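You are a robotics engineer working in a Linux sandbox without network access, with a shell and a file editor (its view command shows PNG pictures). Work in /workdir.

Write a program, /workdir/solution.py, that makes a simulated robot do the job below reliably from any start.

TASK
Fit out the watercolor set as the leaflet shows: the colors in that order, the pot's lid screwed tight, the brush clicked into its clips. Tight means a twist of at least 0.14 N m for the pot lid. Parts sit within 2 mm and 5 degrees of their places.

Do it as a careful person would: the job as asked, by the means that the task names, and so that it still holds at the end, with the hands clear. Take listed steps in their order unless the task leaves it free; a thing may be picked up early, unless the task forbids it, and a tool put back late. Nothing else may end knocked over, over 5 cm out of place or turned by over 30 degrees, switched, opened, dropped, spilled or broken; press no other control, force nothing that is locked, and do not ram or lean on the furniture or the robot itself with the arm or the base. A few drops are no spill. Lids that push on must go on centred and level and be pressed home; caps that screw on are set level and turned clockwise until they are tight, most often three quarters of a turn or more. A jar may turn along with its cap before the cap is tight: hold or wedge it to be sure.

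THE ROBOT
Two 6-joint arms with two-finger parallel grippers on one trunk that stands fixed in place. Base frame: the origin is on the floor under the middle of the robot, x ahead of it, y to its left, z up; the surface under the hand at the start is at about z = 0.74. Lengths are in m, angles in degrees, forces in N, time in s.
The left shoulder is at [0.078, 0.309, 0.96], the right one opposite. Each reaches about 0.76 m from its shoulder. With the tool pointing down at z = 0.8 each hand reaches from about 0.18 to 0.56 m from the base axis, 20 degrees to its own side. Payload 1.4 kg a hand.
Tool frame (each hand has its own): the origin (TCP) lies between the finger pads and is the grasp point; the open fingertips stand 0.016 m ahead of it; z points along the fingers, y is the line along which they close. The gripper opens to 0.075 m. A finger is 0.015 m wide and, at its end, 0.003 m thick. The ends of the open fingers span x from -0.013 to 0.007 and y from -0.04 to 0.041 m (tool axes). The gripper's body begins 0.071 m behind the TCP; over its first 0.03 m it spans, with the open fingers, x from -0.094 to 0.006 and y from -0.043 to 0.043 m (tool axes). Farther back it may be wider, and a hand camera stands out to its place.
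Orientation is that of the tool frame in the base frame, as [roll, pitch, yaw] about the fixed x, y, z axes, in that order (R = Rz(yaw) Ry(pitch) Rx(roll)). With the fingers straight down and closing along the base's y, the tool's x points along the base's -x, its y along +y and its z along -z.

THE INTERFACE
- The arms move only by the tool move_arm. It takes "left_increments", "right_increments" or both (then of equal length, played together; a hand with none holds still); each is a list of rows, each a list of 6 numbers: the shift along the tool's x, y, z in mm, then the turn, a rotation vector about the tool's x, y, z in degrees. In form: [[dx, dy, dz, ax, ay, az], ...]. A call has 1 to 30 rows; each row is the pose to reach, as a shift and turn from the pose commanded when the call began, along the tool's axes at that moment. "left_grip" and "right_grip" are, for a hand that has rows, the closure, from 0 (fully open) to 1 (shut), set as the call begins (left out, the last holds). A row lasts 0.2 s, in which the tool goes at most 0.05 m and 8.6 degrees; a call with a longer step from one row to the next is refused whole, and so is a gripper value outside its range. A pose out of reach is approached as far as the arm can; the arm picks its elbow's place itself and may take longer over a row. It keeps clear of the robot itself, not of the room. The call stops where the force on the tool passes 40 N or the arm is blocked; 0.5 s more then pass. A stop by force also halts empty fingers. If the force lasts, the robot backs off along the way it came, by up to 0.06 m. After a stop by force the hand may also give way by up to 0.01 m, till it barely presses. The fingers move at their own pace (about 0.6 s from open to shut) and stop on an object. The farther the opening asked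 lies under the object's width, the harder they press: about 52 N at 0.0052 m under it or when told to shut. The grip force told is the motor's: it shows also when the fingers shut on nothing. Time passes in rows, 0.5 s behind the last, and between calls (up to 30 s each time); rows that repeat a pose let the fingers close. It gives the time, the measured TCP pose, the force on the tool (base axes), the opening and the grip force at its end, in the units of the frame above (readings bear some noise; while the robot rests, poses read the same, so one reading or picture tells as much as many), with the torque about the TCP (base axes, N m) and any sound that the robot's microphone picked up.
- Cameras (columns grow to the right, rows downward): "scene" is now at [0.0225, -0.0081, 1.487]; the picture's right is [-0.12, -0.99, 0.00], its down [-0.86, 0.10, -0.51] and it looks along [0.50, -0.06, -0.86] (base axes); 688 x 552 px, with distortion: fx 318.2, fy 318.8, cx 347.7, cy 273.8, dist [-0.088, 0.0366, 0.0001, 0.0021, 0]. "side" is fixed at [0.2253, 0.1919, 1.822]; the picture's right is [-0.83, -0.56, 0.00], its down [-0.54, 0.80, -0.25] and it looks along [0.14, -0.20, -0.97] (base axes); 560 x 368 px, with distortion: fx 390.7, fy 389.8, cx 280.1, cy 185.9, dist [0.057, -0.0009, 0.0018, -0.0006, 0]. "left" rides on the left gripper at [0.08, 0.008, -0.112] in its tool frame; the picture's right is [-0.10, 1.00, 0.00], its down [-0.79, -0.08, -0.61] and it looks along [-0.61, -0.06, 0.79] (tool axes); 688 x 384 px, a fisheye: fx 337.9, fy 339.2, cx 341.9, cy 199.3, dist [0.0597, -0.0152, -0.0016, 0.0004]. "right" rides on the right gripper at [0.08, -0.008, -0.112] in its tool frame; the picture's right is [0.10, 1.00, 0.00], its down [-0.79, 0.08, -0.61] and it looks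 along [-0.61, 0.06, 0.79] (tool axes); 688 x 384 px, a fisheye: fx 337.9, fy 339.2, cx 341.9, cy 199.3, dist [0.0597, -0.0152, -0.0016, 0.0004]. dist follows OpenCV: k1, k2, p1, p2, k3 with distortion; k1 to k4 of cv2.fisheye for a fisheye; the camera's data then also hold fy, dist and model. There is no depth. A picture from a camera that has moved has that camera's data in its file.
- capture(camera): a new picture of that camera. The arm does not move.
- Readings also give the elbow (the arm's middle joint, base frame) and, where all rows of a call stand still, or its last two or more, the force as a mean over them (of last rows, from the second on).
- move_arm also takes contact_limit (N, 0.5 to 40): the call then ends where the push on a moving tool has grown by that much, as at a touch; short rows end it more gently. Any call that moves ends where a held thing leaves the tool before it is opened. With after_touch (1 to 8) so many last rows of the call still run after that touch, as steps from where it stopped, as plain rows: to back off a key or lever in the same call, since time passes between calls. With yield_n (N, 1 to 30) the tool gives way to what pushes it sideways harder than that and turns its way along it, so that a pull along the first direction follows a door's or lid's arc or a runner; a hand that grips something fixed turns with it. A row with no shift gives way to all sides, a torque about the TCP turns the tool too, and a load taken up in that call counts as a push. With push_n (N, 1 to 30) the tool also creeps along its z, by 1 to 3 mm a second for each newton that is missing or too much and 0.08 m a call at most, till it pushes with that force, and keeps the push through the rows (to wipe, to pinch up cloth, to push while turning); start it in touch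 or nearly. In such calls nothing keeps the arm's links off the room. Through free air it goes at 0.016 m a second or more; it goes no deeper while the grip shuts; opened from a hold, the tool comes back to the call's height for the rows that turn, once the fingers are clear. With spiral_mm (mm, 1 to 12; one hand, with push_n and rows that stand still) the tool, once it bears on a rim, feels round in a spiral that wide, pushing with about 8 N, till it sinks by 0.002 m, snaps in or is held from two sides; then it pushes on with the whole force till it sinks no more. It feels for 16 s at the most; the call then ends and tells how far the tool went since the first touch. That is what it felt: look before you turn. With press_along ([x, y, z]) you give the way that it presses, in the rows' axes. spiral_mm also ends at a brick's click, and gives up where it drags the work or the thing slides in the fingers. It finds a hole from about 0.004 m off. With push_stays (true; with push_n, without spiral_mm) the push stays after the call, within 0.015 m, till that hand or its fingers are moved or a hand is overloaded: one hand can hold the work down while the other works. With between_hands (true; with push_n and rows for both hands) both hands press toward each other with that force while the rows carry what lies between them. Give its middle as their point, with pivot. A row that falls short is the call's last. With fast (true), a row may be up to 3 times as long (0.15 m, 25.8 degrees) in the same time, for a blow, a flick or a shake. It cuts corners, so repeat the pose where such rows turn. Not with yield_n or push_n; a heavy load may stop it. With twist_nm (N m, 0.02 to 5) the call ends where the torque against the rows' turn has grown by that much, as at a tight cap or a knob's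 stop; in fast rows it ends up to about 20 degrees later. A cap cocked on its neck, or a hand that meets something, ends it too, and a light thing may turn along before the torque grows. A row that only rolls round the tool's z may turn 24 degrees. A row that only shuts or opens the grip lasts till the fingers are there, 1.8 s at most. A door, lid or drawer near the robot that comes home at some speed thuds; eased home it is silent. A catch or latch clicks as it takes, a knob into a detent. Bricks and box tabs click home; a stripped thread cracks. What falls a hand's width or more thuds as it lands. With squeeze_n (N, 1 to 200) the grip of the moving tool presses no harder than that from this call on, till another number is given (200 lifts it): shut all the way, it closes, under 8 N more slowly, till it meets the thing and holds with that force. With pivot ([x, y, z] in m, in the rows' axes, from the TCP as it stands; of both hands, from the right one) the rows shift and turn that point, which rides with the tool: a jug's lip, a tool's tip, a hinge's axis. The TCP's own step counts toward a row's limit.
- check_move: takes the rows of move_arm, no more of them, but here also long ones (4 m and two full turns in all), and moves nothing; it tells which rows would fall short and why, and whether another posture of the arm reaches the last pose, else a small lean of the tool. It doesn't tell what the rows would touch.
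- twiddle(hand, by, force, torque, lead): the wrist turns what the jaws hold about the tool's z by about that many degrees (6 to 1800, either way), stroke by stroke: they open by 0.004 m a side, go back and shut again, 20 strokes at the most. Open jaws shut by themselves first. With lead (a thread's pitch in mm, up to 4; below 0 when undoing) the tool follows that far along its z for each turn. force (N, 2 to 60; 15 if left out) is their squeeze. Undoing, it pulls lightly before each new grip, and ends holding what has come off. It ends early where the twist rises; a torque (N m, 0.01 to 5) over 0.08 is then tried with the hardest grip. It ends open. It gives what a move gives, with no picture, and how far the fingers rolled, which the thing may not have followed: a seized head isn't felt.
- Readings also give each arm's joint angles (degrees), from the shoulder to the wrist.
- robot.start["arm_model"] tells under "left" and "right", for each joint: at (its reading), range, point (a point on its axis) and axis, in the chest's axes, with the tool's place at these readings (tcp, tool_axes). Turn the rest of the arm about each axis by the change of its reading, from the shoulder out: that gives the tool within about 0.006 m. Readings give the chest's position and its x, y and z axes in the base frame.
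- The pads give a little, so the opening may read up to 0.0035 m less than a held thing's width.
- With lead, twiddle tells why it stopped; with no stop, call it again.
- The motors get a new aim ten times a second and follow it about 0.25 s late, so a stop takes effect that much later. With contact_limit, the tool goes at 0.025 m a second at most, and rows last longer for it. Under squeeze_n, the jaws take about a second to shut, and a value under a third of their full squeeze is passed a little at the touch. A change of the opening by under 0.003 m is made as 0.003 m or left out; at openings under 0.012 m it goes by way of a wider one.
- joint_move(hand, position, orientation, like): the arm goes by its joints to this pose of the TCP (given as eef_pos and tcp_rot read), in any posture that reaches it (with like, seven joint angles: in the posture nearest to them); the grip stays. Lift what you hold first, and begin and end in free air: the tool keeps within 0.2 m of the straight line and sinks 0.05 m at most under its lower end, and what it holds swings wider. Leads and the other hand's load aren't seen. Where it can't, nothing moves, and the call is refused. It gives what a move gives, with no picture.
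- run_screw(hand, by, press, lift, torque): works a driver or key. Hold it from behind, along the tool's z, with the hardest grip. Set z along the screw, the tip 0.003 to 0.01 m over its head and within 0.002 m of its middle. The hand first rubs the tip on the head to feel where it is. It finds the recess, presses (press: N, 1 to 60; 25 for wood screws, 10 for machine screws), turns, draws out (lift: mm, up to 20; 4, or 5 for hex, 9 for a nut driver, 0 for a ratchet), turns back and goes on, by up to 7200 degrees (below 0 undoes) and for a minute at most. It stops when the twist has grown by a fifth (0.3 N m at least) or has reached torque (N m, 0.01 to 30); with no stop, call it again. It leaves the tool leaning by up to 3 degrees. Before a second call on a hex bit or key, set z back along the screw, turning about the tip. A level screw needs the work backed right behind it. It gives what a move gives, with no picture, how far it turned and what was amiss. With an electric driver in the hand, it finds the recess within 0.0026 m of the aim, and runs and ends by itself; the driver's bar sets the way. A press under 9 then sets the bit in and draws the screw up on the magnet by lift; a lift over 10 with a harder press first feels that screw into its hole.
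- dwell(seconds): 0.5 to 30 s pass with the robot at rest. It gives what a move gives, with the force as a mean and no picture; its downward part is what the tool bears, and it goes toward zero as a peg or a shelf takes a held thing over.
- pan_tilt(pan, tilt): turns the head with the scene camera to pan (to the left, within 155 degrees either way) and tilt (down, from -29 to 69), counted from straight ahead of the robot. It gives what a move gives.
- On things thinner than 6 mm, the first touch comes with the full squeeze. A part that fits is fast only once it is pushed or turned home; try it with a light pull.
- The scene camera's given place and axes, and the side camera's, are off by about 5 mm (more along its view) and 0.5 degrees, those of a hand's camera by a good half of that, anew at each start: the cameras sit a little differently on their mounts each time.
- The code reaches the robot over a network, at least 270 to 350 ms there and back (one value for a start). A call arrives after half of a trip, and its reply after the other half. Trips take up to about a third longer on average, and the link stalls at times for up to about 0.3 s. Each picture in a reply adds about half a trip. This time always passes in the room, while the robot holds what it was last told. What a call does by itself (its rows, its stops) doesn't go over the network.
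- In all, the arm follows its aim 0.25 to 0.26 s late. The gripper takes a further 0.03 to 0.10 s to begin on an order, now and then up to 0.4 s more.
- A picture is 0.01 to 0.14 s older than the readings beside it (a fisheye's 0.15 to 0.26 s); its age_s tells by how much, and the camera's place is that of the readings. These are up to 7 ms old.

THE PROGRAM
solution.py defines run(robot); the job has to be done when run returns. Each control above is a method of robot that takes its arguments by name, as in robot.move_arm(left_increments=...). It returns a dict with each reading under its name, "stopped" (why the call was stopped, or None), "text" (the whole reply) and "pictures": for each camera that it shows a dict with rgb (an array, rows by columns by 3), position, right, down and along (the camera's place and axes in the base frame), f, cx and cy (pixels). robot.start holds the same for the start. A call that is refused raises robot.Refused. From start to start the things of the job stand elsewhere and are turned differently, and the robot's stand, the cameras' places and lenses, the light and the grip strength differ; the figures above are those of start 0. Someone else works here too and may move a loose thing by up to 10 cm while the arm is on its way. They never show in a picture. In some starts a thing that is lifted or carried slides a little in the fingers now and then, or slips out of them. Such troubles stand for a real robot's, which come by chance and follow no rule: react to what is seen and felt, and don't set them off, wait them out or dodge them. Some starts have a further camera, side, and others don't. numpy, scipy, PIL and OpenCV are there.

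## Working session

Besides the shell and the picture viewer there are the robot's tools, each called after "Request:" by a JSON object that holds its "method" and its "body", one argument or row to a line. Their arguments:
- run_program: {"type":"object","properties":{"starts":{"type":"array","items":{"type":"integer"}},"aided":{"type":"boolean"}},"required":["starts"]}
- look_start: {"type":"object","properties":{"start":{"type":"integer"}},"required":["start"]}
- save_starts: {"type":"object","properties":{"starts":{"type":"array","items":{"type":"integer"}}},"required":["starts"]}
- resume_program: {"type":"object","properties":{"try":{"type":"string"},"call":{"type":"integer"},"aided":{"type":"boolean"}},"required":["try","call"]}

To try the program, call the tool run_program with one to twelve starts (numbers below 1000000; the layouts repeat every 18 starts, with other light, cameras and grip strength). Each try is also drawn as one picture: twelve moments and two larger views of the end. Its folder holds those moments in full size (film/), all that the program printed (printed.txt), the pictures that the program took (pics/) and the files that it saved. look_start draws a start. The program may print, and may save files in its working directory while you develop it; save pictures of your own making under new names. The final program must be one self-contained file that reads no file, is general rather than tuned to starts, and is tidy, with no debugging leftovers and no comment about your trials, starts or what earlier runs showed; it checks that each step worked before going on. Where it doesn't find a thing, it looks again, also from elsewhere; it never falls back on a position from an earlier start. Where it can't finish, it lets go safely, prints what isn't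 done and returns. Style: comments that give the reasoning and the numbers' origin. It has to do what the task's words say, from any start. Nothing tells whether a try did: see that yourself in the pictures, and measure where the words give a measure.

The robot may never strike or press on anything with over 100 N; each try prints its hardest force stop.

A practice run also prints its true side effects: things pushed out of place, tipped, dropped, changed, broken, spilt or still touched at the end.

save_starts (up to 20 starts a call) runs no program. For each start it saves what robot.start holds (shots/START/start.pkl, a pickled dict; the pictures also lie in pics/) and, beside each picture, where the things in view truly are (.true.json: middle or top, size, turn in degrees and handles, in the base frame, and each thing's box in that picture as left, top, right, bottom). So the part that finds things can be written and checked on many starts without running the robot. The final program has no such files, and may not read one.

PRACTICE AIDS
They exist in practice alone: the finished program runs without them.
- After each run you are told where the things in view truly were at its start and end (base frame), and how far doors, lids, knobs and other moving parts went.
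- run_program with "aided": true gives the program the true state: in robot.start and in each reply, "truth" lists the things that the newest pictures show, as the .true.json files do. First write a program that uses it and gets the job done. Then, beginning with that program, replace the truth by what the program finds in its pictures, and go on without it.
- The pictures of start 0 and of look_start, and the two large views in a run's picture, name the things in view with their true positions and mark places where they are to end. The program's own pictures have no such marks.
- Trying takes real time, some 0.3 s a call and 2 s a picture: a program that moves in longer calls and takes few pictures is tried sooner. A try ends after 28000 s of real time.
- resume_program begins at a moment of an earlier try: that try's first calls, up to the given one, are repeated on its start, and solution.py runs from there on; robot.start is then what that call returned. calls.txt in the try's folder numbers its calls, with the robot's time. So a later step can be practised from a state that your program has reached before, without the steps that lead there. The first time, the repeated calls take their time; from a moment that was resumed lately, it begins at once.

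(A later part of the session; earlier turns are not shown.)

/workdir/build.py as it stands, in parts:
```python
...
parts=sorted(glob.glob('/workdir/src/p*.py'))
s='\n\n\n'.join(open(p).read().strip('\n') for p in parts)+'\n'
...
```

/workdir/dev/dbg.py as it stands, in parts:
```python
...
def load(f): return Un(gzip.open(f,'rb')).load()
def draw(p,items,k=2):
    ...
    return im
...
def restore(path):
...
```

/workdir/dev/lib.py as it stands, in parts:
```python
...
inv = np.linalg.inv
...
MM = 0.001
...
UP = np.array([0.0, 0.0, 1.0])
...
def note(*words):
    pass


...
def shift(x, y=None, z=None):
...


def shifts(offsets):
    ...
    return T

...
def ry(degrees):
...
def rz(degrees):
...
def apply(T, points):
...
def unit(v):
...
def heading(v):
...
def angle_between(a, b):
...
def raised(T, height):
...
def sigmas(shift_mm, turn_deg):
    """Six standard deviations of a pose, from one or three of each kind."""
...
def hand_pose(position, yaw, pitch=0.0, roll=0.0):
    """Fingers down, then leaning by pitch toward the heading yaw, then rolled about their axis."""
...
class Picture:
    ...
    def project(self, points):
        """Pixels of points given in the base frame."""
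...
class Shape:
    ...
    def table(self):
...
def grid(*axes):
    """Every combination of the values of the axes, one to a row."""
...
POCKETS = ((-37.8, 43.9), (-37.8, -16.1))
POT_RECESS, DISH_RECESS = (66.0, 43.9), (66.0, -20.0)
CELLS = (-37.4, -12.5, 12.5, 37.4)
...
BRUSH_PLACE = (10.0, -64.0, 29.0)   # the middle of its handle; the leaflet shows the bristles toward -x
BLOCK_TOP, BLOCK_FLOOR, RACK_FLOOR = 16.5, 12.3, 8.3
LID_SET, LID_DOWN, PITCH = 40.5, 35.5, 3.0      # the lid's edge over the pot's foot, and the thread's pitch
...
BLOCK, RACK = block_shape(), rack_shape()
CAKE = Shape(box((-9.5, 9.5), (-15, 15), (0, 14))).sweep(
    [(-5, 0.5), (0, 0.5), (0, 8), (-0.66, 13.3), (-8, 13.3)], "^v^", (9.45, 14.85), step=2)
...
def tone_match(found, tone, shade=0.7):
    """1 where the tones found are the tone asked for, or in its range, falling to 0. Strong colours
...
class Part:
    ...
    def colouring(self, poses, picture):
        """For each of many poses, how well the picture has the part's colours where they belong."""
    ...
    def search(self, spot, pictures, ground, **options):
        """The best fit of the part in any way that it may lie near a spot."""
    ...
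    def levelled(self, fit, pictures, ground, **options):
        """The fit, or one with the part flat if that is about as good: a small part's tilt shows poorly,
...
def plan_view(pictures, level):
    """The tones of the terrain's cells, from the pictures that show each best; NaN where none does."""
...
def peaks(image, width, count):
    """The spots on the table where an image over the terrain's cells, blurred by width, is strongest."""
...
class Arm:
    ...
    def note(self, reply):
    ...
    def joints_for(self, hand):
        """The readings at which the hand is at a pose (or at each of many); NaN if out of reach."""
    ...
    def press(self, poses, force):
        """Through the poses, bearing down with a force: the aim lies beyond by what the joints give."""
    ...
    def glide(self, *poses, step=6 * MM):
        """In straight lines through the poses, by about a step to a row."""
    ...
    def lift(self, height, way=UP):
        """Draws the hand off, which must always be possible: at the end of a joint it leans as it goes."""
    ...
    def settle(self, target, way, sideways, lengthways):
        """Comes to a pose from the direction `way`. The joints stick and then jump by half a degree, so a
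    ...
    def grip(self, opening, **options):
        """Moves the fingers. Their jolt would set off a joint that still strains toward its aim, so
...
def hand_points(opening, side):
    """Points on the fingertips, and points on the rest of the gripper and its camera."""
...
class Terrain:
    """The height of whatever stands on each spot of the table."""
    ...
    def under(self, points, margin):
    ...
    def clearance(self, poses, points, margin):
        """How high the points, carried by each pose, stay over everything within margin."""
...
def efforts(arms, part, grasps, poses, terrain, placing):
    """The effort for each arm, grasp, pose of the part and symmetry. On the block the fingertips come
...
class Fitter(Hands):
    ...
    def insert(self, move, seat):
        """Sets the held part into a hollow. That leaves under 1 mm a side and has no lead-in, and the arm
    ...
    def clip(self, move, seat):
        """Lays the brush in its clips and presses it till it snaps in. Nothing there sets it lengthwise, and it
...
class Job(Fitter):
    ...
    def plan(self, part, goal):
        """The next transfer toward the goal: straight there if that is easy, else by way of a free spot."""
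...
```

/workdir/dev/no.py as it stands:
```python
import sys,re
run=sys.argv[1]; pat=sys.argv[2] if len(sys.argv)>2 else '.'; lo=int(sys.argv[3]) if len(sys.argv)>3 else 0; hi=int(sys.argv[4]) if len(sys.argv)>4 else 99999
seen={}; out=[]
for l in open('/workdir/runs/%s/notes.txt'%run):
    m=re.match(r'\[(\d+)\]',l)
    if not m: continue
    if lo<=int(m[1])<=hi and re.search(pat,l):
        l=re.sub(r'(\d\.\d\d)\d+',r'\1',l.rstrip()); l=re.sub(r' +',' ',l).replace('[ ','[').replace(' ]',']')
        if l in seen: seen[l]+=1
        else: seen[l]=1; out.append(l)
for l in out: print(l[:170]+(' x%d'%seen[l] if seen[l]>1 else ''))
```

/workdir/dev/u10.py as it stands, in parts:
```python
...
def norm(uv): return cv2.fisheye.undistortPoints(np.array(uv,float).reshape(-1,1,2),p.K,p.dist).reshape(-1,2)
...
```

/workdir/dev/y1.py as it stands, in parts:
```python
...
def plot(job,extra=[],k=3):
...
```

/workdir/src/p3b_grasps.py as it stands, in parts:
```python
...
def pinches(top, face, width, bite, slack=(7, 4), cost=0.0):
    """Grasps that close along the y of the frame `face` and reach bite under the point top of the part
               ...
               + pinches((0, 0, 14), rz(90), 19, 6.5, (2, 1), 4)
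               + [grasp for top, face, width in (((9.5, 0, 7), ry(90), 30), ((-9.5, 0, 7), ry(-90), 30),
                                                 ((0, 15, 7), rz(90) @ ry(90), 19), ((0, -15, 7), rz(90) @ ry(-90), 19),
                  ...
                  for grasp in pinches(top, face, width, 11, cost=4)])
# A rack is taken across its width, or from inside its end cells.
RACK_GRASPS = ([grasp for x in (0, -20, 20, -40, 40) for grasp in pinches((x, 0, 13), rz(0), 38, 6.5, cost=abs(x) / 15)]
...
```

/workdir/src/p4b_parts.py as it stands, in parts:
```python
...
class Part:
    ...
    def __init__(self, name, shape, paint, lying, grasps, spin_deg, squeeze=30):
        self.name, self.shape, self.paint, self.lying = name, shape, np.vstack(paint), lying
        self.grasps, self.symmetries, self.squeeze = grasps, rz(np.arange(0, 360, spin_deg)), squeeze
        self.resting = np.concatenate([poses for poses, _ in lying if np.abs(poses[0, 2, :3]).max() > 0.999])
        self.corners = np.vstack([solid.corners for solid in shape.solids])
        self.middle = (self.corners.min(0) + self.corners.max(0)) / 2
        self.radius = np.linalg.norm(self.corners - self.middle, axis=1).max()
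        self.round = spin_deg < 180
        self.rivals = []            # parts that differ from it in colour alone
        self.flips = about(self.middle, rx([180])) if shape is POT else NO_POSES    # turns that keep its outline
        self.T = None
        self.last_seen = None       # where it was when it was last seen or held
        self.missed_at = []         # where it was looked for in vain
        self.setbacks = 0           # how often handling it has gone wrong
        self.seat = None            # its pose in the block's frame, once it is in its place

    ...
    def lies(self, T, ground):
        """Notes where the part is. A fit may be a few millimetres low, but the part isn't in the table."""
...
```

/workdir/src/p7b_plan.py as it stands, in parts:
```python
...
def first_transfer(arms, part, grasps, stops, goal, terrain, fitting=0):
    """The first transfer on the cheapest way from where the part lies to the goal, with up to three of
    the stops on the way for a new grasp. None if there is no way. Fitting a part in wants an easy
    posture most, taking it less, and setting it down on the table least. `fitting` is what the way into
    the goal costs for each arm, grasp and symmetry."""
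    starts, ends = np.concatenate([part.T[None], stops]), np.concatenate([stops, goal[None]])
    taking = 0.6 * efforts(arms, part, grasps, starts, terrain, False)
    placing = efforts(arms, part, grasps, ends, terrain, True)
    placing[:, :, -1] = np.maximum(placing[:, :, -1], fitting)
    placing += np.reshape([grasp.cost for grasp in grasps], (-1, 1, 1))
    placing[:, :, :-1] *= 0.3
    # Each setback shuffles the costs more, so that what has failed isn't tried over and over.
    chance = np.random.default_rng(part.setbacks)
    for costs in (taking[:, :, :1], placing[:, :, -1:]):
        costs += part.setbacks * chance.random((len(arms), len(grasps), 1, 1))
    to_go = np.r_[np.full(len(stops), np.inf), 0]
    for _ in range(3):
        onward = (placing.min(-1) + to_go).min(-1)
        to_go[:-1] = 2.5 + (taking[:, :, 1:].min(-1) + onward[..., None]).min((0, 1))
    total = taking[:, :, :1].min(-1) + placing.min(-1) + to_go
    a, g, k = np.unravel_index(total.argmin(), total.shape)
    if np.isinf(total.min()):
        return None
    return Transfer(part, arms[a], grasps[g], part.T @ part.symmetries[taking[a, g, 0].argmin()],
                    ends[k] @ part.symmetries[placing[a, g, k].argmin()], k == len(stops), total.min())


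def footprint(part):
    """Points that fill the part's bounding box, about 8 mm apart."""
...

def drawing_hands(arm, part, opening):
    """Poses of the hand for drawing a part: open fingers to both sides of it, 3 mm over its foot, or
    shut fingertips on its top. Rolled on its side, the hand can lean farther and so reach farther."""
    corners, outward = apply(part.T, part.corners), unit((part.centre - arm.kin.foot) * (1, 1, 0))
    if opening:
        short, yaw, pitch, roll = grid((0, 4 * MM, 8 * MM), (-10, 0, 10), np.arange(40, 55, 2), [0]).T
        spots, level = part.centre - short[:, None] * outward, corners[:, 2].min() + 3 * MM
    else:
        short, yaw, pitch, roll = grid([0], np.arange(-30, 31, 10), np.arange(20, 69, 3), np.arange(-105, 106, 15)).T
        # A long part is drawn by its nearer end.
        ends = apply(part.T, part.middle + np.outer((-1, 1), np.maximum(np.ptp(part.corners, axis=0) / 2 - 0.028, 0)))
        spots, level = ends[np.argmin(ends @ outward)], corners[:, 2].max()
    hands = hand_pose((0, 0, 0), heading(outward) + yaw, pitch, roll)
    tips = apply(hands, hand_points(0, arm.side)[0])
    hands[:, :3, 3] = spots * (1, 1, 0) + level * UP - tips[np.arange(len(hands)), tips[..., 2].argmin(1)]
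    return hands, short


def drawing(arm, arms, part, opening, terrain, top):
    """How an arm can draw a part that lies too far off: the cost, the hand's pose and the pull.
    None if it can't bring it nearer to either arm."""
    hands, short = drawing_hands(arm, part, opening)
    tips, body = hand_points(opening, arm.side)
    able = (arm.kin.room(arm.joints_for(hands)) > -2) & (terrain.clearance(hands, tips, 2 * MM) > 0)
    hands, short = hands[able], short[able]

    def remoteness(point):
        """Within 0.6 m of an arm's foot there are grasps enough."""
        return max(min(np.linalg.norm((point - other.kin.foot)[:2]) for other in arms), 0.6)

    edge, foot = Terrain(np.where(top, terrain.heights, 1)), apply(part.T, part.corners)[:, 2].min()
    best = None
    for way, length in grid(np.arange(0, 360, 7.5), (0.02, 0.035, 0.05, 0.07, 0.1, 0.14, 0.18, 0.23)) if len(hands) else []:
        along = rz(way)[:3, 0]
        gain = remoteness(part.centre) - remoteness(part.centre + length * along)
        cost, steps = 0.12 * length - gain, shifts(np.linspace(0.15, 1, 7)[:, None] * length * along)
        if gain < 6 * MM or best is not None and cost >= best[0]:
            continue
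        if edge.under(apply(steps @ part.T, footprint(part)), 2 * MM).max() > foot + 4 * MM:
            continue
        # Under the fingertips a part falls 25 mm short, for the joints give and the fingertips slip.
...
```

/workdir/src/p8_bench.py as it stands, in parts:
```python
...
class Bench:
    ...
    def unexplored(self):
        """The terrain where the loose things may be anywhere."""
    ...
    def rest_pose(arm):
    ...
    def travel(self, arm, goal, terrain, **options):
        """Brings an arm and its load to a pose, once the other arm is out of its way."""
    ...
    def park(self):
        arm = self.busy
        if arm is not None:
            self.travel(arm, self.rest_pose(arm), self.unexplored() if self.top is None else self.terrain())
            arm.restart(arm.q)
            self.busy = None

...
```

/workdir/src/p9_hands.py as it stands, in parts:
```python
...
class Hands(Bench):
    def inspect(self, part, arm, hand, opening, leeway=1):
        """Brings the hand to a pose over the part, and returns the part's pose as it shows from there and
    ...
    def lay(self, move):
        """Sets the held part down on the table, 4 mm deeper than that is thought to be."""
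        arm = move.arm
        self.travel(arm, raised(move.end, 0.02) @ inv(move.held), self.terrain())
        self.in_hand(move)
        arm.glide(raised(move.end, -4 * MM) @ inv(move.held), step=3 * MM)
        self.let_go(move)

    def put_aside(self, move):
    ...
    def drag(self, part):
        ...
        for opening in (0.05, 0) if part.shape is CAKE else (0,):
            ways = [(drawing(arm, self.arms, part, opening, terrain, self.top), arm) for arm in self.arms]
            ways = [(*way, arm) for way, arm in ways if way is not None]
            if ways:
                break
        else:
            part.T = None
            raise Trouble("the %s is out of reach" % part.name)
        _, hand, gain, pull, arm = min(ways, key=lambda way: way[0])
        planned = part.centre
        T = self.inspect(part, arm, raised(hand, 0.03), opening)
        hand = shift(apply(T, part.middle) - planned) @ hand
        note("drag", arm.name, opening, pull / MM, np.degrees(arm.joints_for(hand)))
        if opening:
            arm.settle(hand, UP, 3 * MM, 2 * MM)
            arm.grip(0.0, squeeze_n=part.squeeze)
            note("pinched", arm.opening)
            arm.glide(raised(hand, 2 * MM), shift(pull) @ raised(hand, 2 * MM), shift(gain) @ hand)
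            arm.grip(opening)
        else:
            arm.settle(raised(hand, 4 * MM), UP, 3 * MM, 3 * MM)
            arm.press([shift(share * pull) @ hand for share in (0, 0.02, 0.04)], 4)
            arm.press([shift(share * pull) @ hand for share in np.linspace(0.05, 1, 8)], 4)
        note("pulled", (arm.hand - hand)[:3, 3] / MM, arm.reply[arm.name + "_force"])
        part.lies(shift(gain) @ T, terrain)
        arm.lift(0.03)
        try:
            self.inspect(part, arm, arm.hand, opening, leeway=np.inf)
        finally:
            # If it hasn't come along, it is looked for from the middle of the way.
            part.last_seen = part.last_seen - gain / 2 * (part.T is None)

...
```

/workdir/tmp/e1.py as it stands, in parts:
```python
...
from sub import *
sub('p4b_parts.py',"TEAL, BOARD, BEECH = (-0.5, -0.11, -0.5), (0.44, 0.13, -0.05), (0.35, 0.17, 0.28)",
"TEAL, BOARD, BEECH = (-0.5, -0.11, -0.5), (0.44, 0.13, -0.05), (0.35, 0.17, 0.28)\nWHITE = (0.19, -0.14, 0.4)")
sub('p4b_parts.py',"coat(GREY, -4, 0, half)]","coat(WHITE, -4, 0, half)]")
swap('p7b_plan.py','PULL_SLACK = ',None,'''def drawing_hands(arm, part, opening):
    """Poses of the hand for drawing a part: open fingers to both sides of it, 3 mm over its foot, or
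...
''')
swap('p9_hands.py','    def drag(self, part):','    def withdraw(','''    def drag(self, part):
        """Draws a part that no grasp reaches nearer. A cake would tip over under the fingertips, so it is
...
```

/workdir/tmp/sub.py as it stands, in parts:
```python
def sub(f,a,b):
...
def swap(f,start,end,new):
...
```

```bash
cd /workdir && cat > tmp/e2.py <<'E'
import sys; sys.path.insert(0,'tmp')
from sub import *
swap('p7b_plan.py','def drawing_hands(',None,'''def drawing_hands(arm, part, opening):
    """Poses of the hand for drawing a part, with the fingertips 3 mm over its foot, and by how much each
    falls short of the part. Open fingers go to both sides of it. Shut ones go on it, or into a rack's
    nearer end cell; rolled on its side, the hand can then lean farther and so reach farther."""
    outward = unit((part.centre - arm.kin.foot) * (1, 1, 0))
    if opening:
        short, yaw, pitch, roll = grid((0, 4 * MM, 8 * MM), (-10, 0, 10), np.arange(54, 0, -3), [0]).T
    else:
        short, yaw, pitch, roll = grid([0], np.arange(-30, 31, 10), np.arange(20, 69, 3), np.arange(-105, 106, 15)).T
    cell = (part.shape is RACK) * CELLS[0] * MM * part.T[:3, 0] * np.sign(part.T[:3, 0] @ outward)
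    spots = part.centre + cell - short[:, None] * outward
    spots[:, 2] = apply(part.T, part.corners)[:, 2].min() + 3 * MM
    hands = hand_pose((0, 0, 0), heading(outward) + yaw, pitch, roll)
    tips = apply(hands, hand_points(0, arm.side)[0])
    hands[:, :3, 3] = spots - tips[np.arange(len(hands)), tips[..., 2].argmin(1)]
    return hands, short


def drawing(arm, arms, part, opening, terrain, top):
    """How an arm can draw a part nearer to either arm: the cost, the hand's pose, the part's way and the
    hand's, which is longer by what the joints give and the play in a cell. None if it can't."""
    hands, short = drawing_hands(arm, part, opening)
    tips, body = hand_points(opening, arm.side)
    able = (arm.kin.room(arm.joints_for(hands)) > -2) & (terrain.clearance(hands, tips, 2 * MM) > 0)
    hands, short = hands[able], short[able]

    def remoteness(point):
        """Within 0.6 m of an arm's foot there are grasps enough for most parts."""
        distance = min(np.linalg.norm((point - other.kin.foot)[:2]) for other in arms)
        return distance - 0.9 * min(distance - 0.6, 0)

    edge, foot = Terrain(np.where(top, terrain.heights, 1)), apply(part.T, part.corners)[:, 2].min()
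    best = None
    for way, length in grid(np.arange(0, 360, 7.5), (0.02, 0.035, 0.05, 0.07, 0.1, 0.14, 0.18, 0.23)) if len(hands) else []:
        along = rz(way)[:3, 0]
        gain = remoteness(part.centre) - remoteness(part.centre + length * along)
        cost, steps = 0.12 * length - gain, shifts(np.linspace(0.15, 1, 7)[:, None] * length * along)
        if gain < 6 * MM or best is not None and cost >= best[0]:
            continue
        if edge.under(apply(steps @ part.T, footprint(part)), 4 * MM).max() > foot + 4 * MM:
            continue
        steps = shifts(np.linspace(0, 1, 6)[:, None] * (length + (0.004 if opening else 0.015)) * along)
        room = np.minimum(arm.kin.room(arm.joints_for(hands)), arm.kin.room(arm.joints_for(steps[-1] @ hands)))
        clear = np.min([terrain.clearance(step @ hands, body, 4 * MM) for step in steps], 0)
        free = np.min([terrain.clearance(step @ hands, tips, 2 * MM) for step in steps], 0) > 0
        ease = np.where(free & (room > -2) & (clear > 3 * MM), np.minimum(room, clear / MM) - 0.6 * short / MM, -np.inf)
        if np.isfinite(ease.max()):
            best = cost, hands[ease.argmax()], length * along, steps[-1, :3, 3]
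    return best
''')
swap('p9_hands.py','''        _, hand, gain, pull, arm = min(''','''        note("pulled"''','''        _, hand, gain, pull, arm = min(ways, key=lambda way: way[0])
        planned, height = part.centre, np.ptp(apply(part.T, part.corners)[:, 2])
        T = self.inspect(part, arm, raised(hand, height + 0.02), opening)
        hand = shift(apply(T, part.middle) - planned) @ hand
        note("drag", arm.name, opening, pull / MM, np.degrees(arm.joints_for(hand)))
        if opening:
            arm.settle(hand, UP, 3 * MM, 2 * MM)
            arm.grip(0.0, squeeze_n=part.squeeze)
            note("pinched", arm.opening)
            arm.glide(raised(hand, 2 * MM), shift(pull) @ raised(hand, 2 * MM), shift(gain) @ hand)
            arm.grip(opening)
        else:
            arm.settle(raised(hand, height), UP, 3 * MM, 3 * MM)
            hand = raised(hand, height - 7 * MM)
            arm.press([hand], 4)
            arm.press([shift(share * pull) @ hand for share in np.linspace(0.05, 1, 8)], 4)
''')
sub('p9_hands.py','''        part.lies(shift(gain) @ T, terrain)
        arm.lift(0.03)
''','''        part.lies(shift(gain) @ T, terrain)
        arm.lift(0.035)
''')
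sub('p7b_plan.py','''    for costs in (taking[:, :, :1], placing[:, :, -1:]):''','''    for costs in (taking, placing[:, :, -1:]):''')
sub('p7b_plan.py','''        to_go[:-1] = 2.5 + (taking''','''        to_go[:-1] = 2.5 + part.stops + (taking''')
sub('p4b_parts.py','''        self.seat = None            # its pose''','''        self.stops = 0              # how often it has been set down on the way
        self.seat = None            # its pose''')
sub('p9_hands.py','''        arm.glide(raised(move.end, -4 * MM) @ inv(move.held), step=3 * MM)
''','''        arm.glide(raised(move.end, -4 * MM) @ inv(move.held), step=3 * MM)
        move.part.stops += 1
''')
sub('p8_bench.py','''            self.travel(arm, self.rest_pose(arm), self.unexplored() if self.top is None else self.terrain())''',
'''            # A load might slip out, so it stays low over the table.
            goal = self.rest_pose(arm) if self.load is None else hand_pose((0.42, 0.33 * arm.side, 0.86), 0)
            self.travel(arm, goal, self.unexplored() if self.top is None else self.terrain())''')
swap('p3b_grasps.py','''               + [grasp for top, face, width in (((9.5''','# A rack is taken','''               # A cake that has tipped over is taken by whichever face is on top.
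               + [grasp for top, face, widths in (((9.5, 0, 7), ry(90), (30, 14)), ((-9.5, 0, 7), ry(-90), (30, 14)),
                                                  ((0, 15, 7), rz(90) @ ry(90), (19, 14)),
                                                  ((0, -15, 7), rz(90) @ ry(-90), (19, 14)), ((0, 0, 0), ry(180), (30, 19)))
                  for width, spin in zip(widths, (0, 90)) for grasp in pinches(top, face @ rz(spin), width, 11, cost=4)])
''')
E
python tmp/e2.py && python build.py && cat > dev/z4.py <<'E'
import sys; sys.path.insert(0,'/workdir/dev')
from y1 import *
import glob
hollow=lambda c: shift(np.r_[c,BLOCK_FLOOR]*MM)
ims=[]
for run in sys.argv[1:]:
    job=restore(sorted(glob.glob('runs/%s/ck_*'%run))[0]); arrows=[]; out=[]
    seats=[hollow(c) for c in POCKETS]; seats+=[s@shift(x*MM,0,RACK_FLOOR*MM) for s in seats[:2] for x in CELLS]
    seats+=[hollow(POT_RECESS),raised(hollow(POT_RECESS),LID_SET*MM),hollow(DISH_RECESS),shift(np.array(BRUSH_PLACE)*MM)@ry(-90)]
    t0=time.time()
    for part,seat in zip(job.parts,seats):
        if part.T is None: out.append(part.name+' UNKNOWN'); continue
        steps=[]
        for k in range(7):
            move=job.plan(part,job.block@seat)
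            if move is None:
                terrain=job.terrain(part)
                for op in (.05,0) if part.shape is CAKE else (0,):
                    ways=[(drawing(a,job.arms,part,op,terrain,job.top),a) for a in job.arms]; ways=[(*w,a) for w,a in ways if w is not None]
                    if ways: break
                else: steps.append('STUCK'); break
                left,hand,gain,pull,arm=min(ways,key=lambda w:w[0]); steps.append('drag%s%s(%d,%d|l%d)'%(arm.name[0],'P'*(op>0),*gain[:2]*1e3,angle_between(hand[:3,2],-UP)))
                arrows.append((part.centre,part.centre+gain)); part.T=shift(gain)@part.T
            else:
                steps.append('%s%d:%.0f'%(move.arm.name[0],move.grasp.width*1e3,move.cost))
                if move.last: break
                part.T=move.end; part.stops+=1
        else: steps.append('LOOP')
        if len(steps)>1 or move is None or move.cost>7: out.append(part.name.split()[0]+' '+' '.join(steps))
        part.T=job.block@seat; part.seat=seat
    print(run,int(run.split('start')[1])%18,'%.0fs'%(time.time()-t0),'; '.join(out),flush=True)
E
ls -d runs/02[5-8]_start* | sed 's/.*start//' | awk '{print $1%18": "$1}' | sort -n | tr '\n' ' '; (OMP_NUM_THREADS=1 python dev/z4.py 028_start55 028_start66 028_start73 028_start85 028_start67 028_start60 > tmp/o1.txt &  OMP_NUM_THREADS=1 python dev/z4.py 028_start57 028_start61 028_start63 028_start64 028_start68 028_start70 > tmp/o2.txt; wait); cat tmp/o1.txt tmp/o2.txt
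```

```text
2590 lines
1: 37 1: 55 1: 73 3: 39 3: 57 5: 41 6: 42 6: 60 7: 43 7: 61 8: 44 9: 63 10: 46 10: 64 11: 47 12: 12 12: 12 12: 48 12: 66 13: 49 13: 67 13: 85 14: 50 14: 68 16: 52 16: 70 028_start55 1 33s rack dragl(-26,-64|l56) r53:11; rack l53:6 r38:2; yellow l19:9; orange r19:7; red l30:10 r19:7; pink r19:7; purple r19:11; green l30:4 r30:2
028_start66 12 30s pink draglP(-53,129|l48) l19:7 r30:2; purple dragr(-68,-166|l44) r30:2; brown l19:5 r30:1
028_start73 1 36s rack l38:11 r53:8; rack dragl(-25,-43|l53) dragr(0,-20|l44) r53:11 r38:2; yellow l19:9; orange r19:7; red l30:10 r19:7; pink r19:7; purple r19:11; green l30:4 r30:2
028_start85 13 29s rack dragl(-43,24|l44) l53:11; orange l19:9; red l19:9; pink l19:10
028_start67 13 30s rack dragl(-42,55|l53) l53:9; orange l19:9; red l19:9; pink l19:10; green l30:5 l30:2
028_start60 6 26s pink STUCK; blue l19:6 r30:1; brown l30:4 r30:2
028_start57 3 24s green l19:5 r30:0
028_start61 7 43s rack l38:9 r38:3; yellow r30:7; red l30:5 r30:3; purple l30:9 l30:5; blue l30:5 r30:2; green l30:3 r30:1; brown l19:5 r30:1
028_start63 9 39s rack l38:5 r38:3; rack l53:7 l38:4; yellow l30:9 r30:6; red l30:6 r30:4; purple r30:9 l30:7; blue l19:13; dish STUCK
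028_start64 10 25s rack l53:8; orange l19:8; red l19:8; pink r19:8
028_start68 14 31s rack r53:6 r38:1; orange l19:4 r30:1; purple r30:3 l30:0
028_start70 16 29s rack l53:7 r38:0; red l30:3 r30:0; green l30:3 r30:0
```

```bash
cd /workdir && cat > dev/z5.py <<'E'
import sys; sys.path.insert(0,'/workdir/dev')
from y1 import *
import glob
ims=[]
for run,name in (('028_start60','pink'),('028_start63','dish'),('028_start66','purple')):
    job=restore(sorted(glob.glob('runs/%s/ck_*'%run))[0])
    part=[p for p in job.parts if p.name.startswith(name)][0]; t=job.terrain(part)
    print(run,name,part.centre*1e3,part.T[:3,:3].round(2).tolist(),[np.linalg.norm((part.centre-a.kin.foot)[:2]) for a in job.arms],apply(part.T,part.corners)[:,2].min())
    e=efforts(job.arms,part,part.grasps,part.T[None],t,False); print(' effort',e.min())
    for a in job.arms:
        for op in (.05,0):
            hands,short=drawing_hands(a,part,op); tips,body=hand_points(op,a.side)
            r=a.kin.room(a.joints_for(hands))>-2; c=t.clearance(hands,tips,2*MM)>0; b=t.clearance(hands,body,4*MM)>3*MM
            print('  ',a.name,op,r.sum(),(r&c).sum(),(r&c&b).sum())
    ims.append(plot(job,[(part.centre+(.03,0,0),part.centre)],2)[:700,:])
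    tr=load(glob.glob('runs/%s/keep_*'%run)[0])[2]
    print([ (np.round(np.array(x['centre'])*1e3),x['tilt'],x['yaw']) for x in tr if np.linalg.norm(np.array(x['centre'])-part.centre)<.03])
cv2.imwrite('tmp/a.png',np.vstack([i[100:560] for i in ims]))
E
python dev/z5.py
```

```text
028_start60 pink [592.5 185.6 753.1] [[0.81, -0.39, 0.45], [0.44, 0.9, -0.01], [-0.4, 0.2, 0.89]] [np.float64(0.5444143295131931), np.float64(0.7204864044352147)] 0.7400000095367432
 effort inf
   left 0.05 120 5 5
   left 0 1732 331 331
   right 0.05 0 0 0
   right 0 213 0 0
[(array([594., 194., 753.]), 27, -150.0)]
028_start63 dish [ 516.4 -713.6  758. ] [[0.96, 0.2, 0.19], [-0.11, 0.9, -0.42], [-0.26, 0.39, 0.89]] [np.float64(1.1116735801791042), np.float64(0.6160025986160598)] 0.7400000095367432
 effort inf
   left 0.05 0 0 0
   left 0 0 0 0
   right 0.05 84 84 39
   right 0 1497 1497 340
[]
028_start66 purple [710.7 -36.6 747. ] [[0.98, -0.2, 0.0], [0.2, 0.98, -0.0], [-0.0, 0.0, 1.0]] [np.float64(0.7328240825893338), np.float64(0.7021392083315952)] 0.7400000095367432
 effort inf
   left 0.05 0 0 0
   left 0 316 316 13
   right 0.05 24 24 4
   right 0 746 746 149
[(array([700., -32., 747.]), 0, -169.0)]
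```

View /workdir/tmp/a.png

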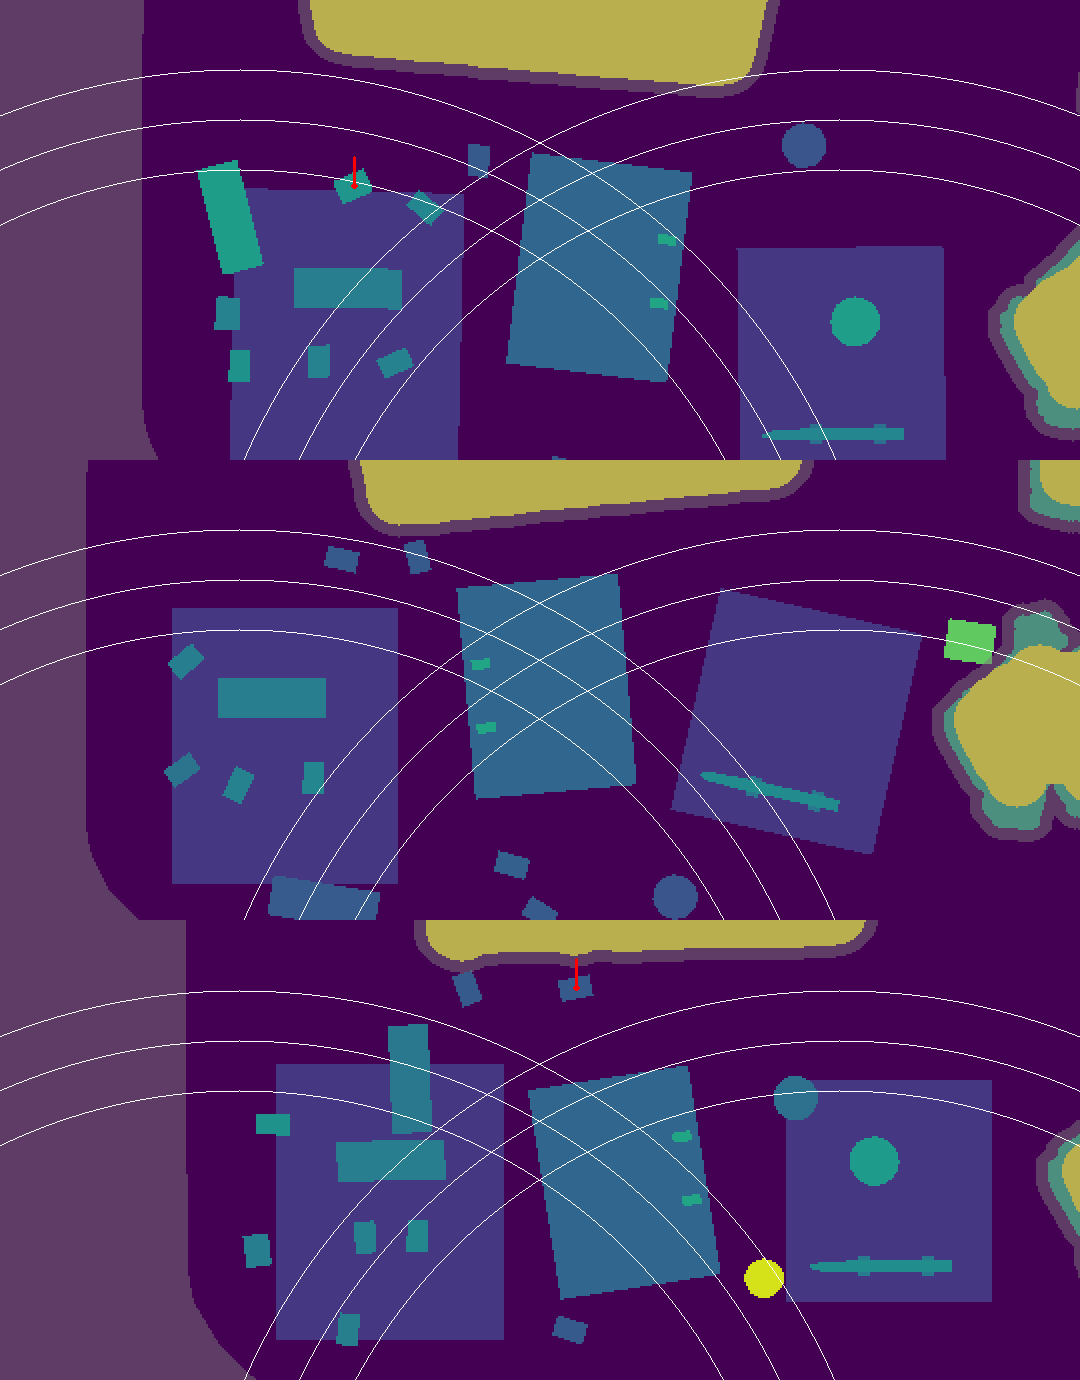

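```bash
cd /workdir && python dev/no.py 028_start63 "locate" 0 100 | cut -c1-120; cat > dev/z6.py <<'E'
import sys; sys.path.insert(0,'/workdir/dev')
from y1 import *
import glob
(pics,job),tr0,tr=load(glob.glob('runs/028_start63/keep_*')[0])
print([(x['name'],np.round(np.array(x['centre'])*1e3),x['tilt']) for x in tr if 'cake' not in x['name']])
plan=plan_view(pics,TABLE+.017)
L=plan[...,2:3]+4.7; rgb=np.exp(np.concatenate([L+(2*(plan[...,:1]-.2)+plan[...,1:2]+.15)/3,L+(-(plan[...,:1]-.2)+plan[...,1:2]+.15)/3,L-((plan[...,:1]-.2)+2*(plan[...,1:2]+.15))/3],-1))
im=np.clip(np.nan_to_num(rgb),0,255).astype(np.uint8)[::-1,::-1,::-1].copy(); im[~job.top[::-1,::-1]]//=2
cv2.imwrite('tmp/a.png',cv2.resize(im,None,fx=2,fy=2))
E
python dev/z6.py
```

```text
[84] locate rack 0.78 [540.4 267. 747.6]
[84] locate rack 0.58 [335.5 215.1 741.3]
[84] locate yellow cake 0.78 [461.5 225.4 749.]
[84] locate orange cake 0.75 [373.7 27.1 741.2]
[84] locate red cake 0.80 [453.3 300.4 746.3]
[84] locate pink cake 0.82 [577.5 352.8 747.3]
[84] locate purple cake 0.78 [326. -1.2 740.2]
[84] locate blue cake 0.75 [681.8 121.7 738.9]
[84] locate green cake 0.76 [469. 356.8 745.]
[84] locate brown cake 0.72 [679.6 197.3 737.5]
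[84] locate pot 0.58 [593.7 -453.8 757.3]
[84] locate lid 0.78 [341.8 -136.4 738.6]
[84] locate dish 0.57 [514.6 -709.6 740.2]
[84] locate brush 0.68 [444.3 -249.7 759.]
[('paint set block', array([555.,  -7., 755.]), 0), ('pan rack', array([544., 268., 754.]), 0), ('pan rack', array([339., 215., 751.]), 13), ('water pot', array([ 599., -430.,  758.]), 92), ('mixing dish', array([ 490., -298.,  757.]), 0), ('pot lid', array([ 344., -134.,  746.]), 0), ('travel brush', array([ 451., -230.,  761.]), 7), ('pan board', array([500., 253., 744.]), 0)]
```

View /workdir/tmp/a.png

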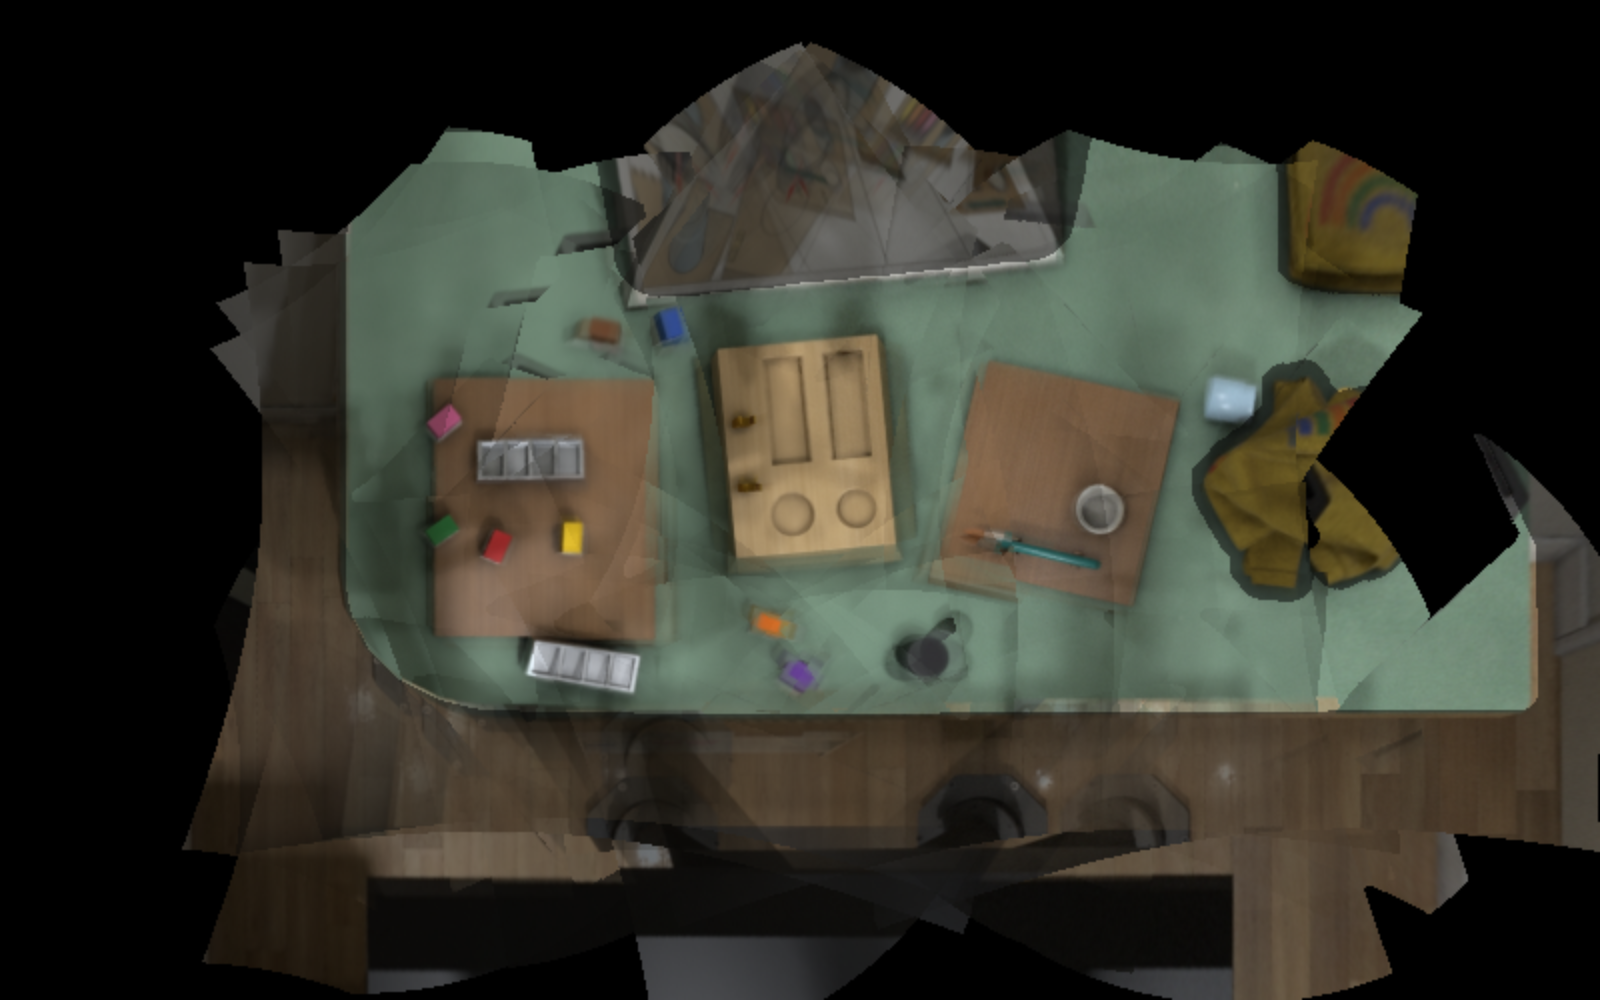

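```bash
cd /workdir && cat > dev/z6.py <<'E'
import sys; sys.path.insert(0,'/workdir/dev')
from y1 import *
import glob
(pics,job),tr0,tr=load(glob.glob('runs/028_start63/keep_*')[0])
part=job.dish; ground=job.terrain(); free=job.top
plan=np.where(free[...,None],plan_view(pics,TABLE+.017),np.nan)
odd=1-np.max([tone_match(plan*(1,1,.6),tone) for tone in (np.zeros(3),BOARD,BEECH)],0)
signs=odd*tone_match(plan,part.paint[0,6:]); ims=[]
for spot in peaks(signs,min(part.radius/3,10*MM),9):
    worth=np.array([p.worth(spot[None]+.015*UP)[0] for p in pics])
    views=[pics[i] for i in np.argsort(-worth)[:5] if worth[i]>=.25*worth.max()]
    fit=part.search(spot,views,ground,wobble=sigmas(1.5,.3)); f2=part.levelled(fit,views,ground,wobble=sigmas(1.5,.3))
    print(spot*1e3,len(views),'%.2f'%worth.max(),'%.2f %.2f | %.2f %.2f'%(fit.merit,fit.support,f2.merit,f2.support),f2.T[:3,3]*1e3,[round(part.colouring(f2.T[None],p)[0],2) for p in views])
    if np.linalg.norm(spot[:2]-(.49,-.3))<.04 and not ims:
      for p in views:
        u=p.project(apply(f2.T,part.middle)[None])[0].astype(int); im=cv2.copyMakeBorder(draw(p,[(DISH,f2.T)],3),200,200,200,200,0)
        ims.append(im[u[1]*3+50:u[1]*3+350,u[0]*3+50:u[0]*3+350,::-1])
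cv2.imwrite('tmp/a.png',np.hstack(ims))
E
python dev/z6.py
```

```text
[540. 260. 740.] 5 0.70 0.72 0.60 | 0.72 0.60 [536.7 263.9 751.3] [np.float64(0.77), np.float64(0.84), np.float64(0.92), np.float64(0.89), np.float64(0.9)]
[540. 240. 740.] 5 0.68 0.71 0.59 | 0.71 0.59 [538.1 241.5 750.6] [np.float64(0.77), np.float64(0.81), np.float64(0.92), np.float64(0.9), np.float64(0.9)]
[538. 284. 740.] 5 0.76 0.54 0.42 | 0.50 0.38 [542.8 293.1 740.4] [np.float64(0.82), np.float64(0.78), np.float64(0.59), np.float64(0.6), np.float64(0.59)]
[332. 222. 740.] 5 0.83 0.44 0.37 | 0.44 0.37 [346.1 235.6 742.1] [np.float64(0.75), np.float64(0.8), np.float64(0.18), np.float64(0.28), np.float64(0.59)]
[ 494. -302.  740.] 4 1.01 0.57 0.63 | 0.57 0.62 [ 488.6 -299.2  747.9] [np.float64(0.71), np.float64(0.3), np.float64(0.67), np.float64(0.4)]
[326. 194. 740.] 5 0.84 0.42 0.32 | 0.39 0.28 [335.2 216.  734. ] [np.float64(0.64), np.float64(0.75), np.float64(0.27), np.float64(0.73), np.float64(0.36)]
[ 340. -124.  740.] 5 0.62 0.37 0.40 | 0.32 0.34 [ 343.5 -138.8  730.3] [np.float64(0.32), np.float64(0.29), np.float64(0.29), np.float64(0.19), np.float64(0.36)]
[ 494. -712.  740.] 1 0.33 0.57 0.61 | 0.57 0.61 [ 514.6 -709.6  740.2] [np.float64(0.53)]
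[ 728. -176.  740.] 5 0.40 0.31 0.23 | 0.32 0.25 [ 755.9 -189.   749.3] [np.float64(0.43), np.float64(0.48), np.float64(0.54), np.float64(0.33), np.float64(0.21)]
```

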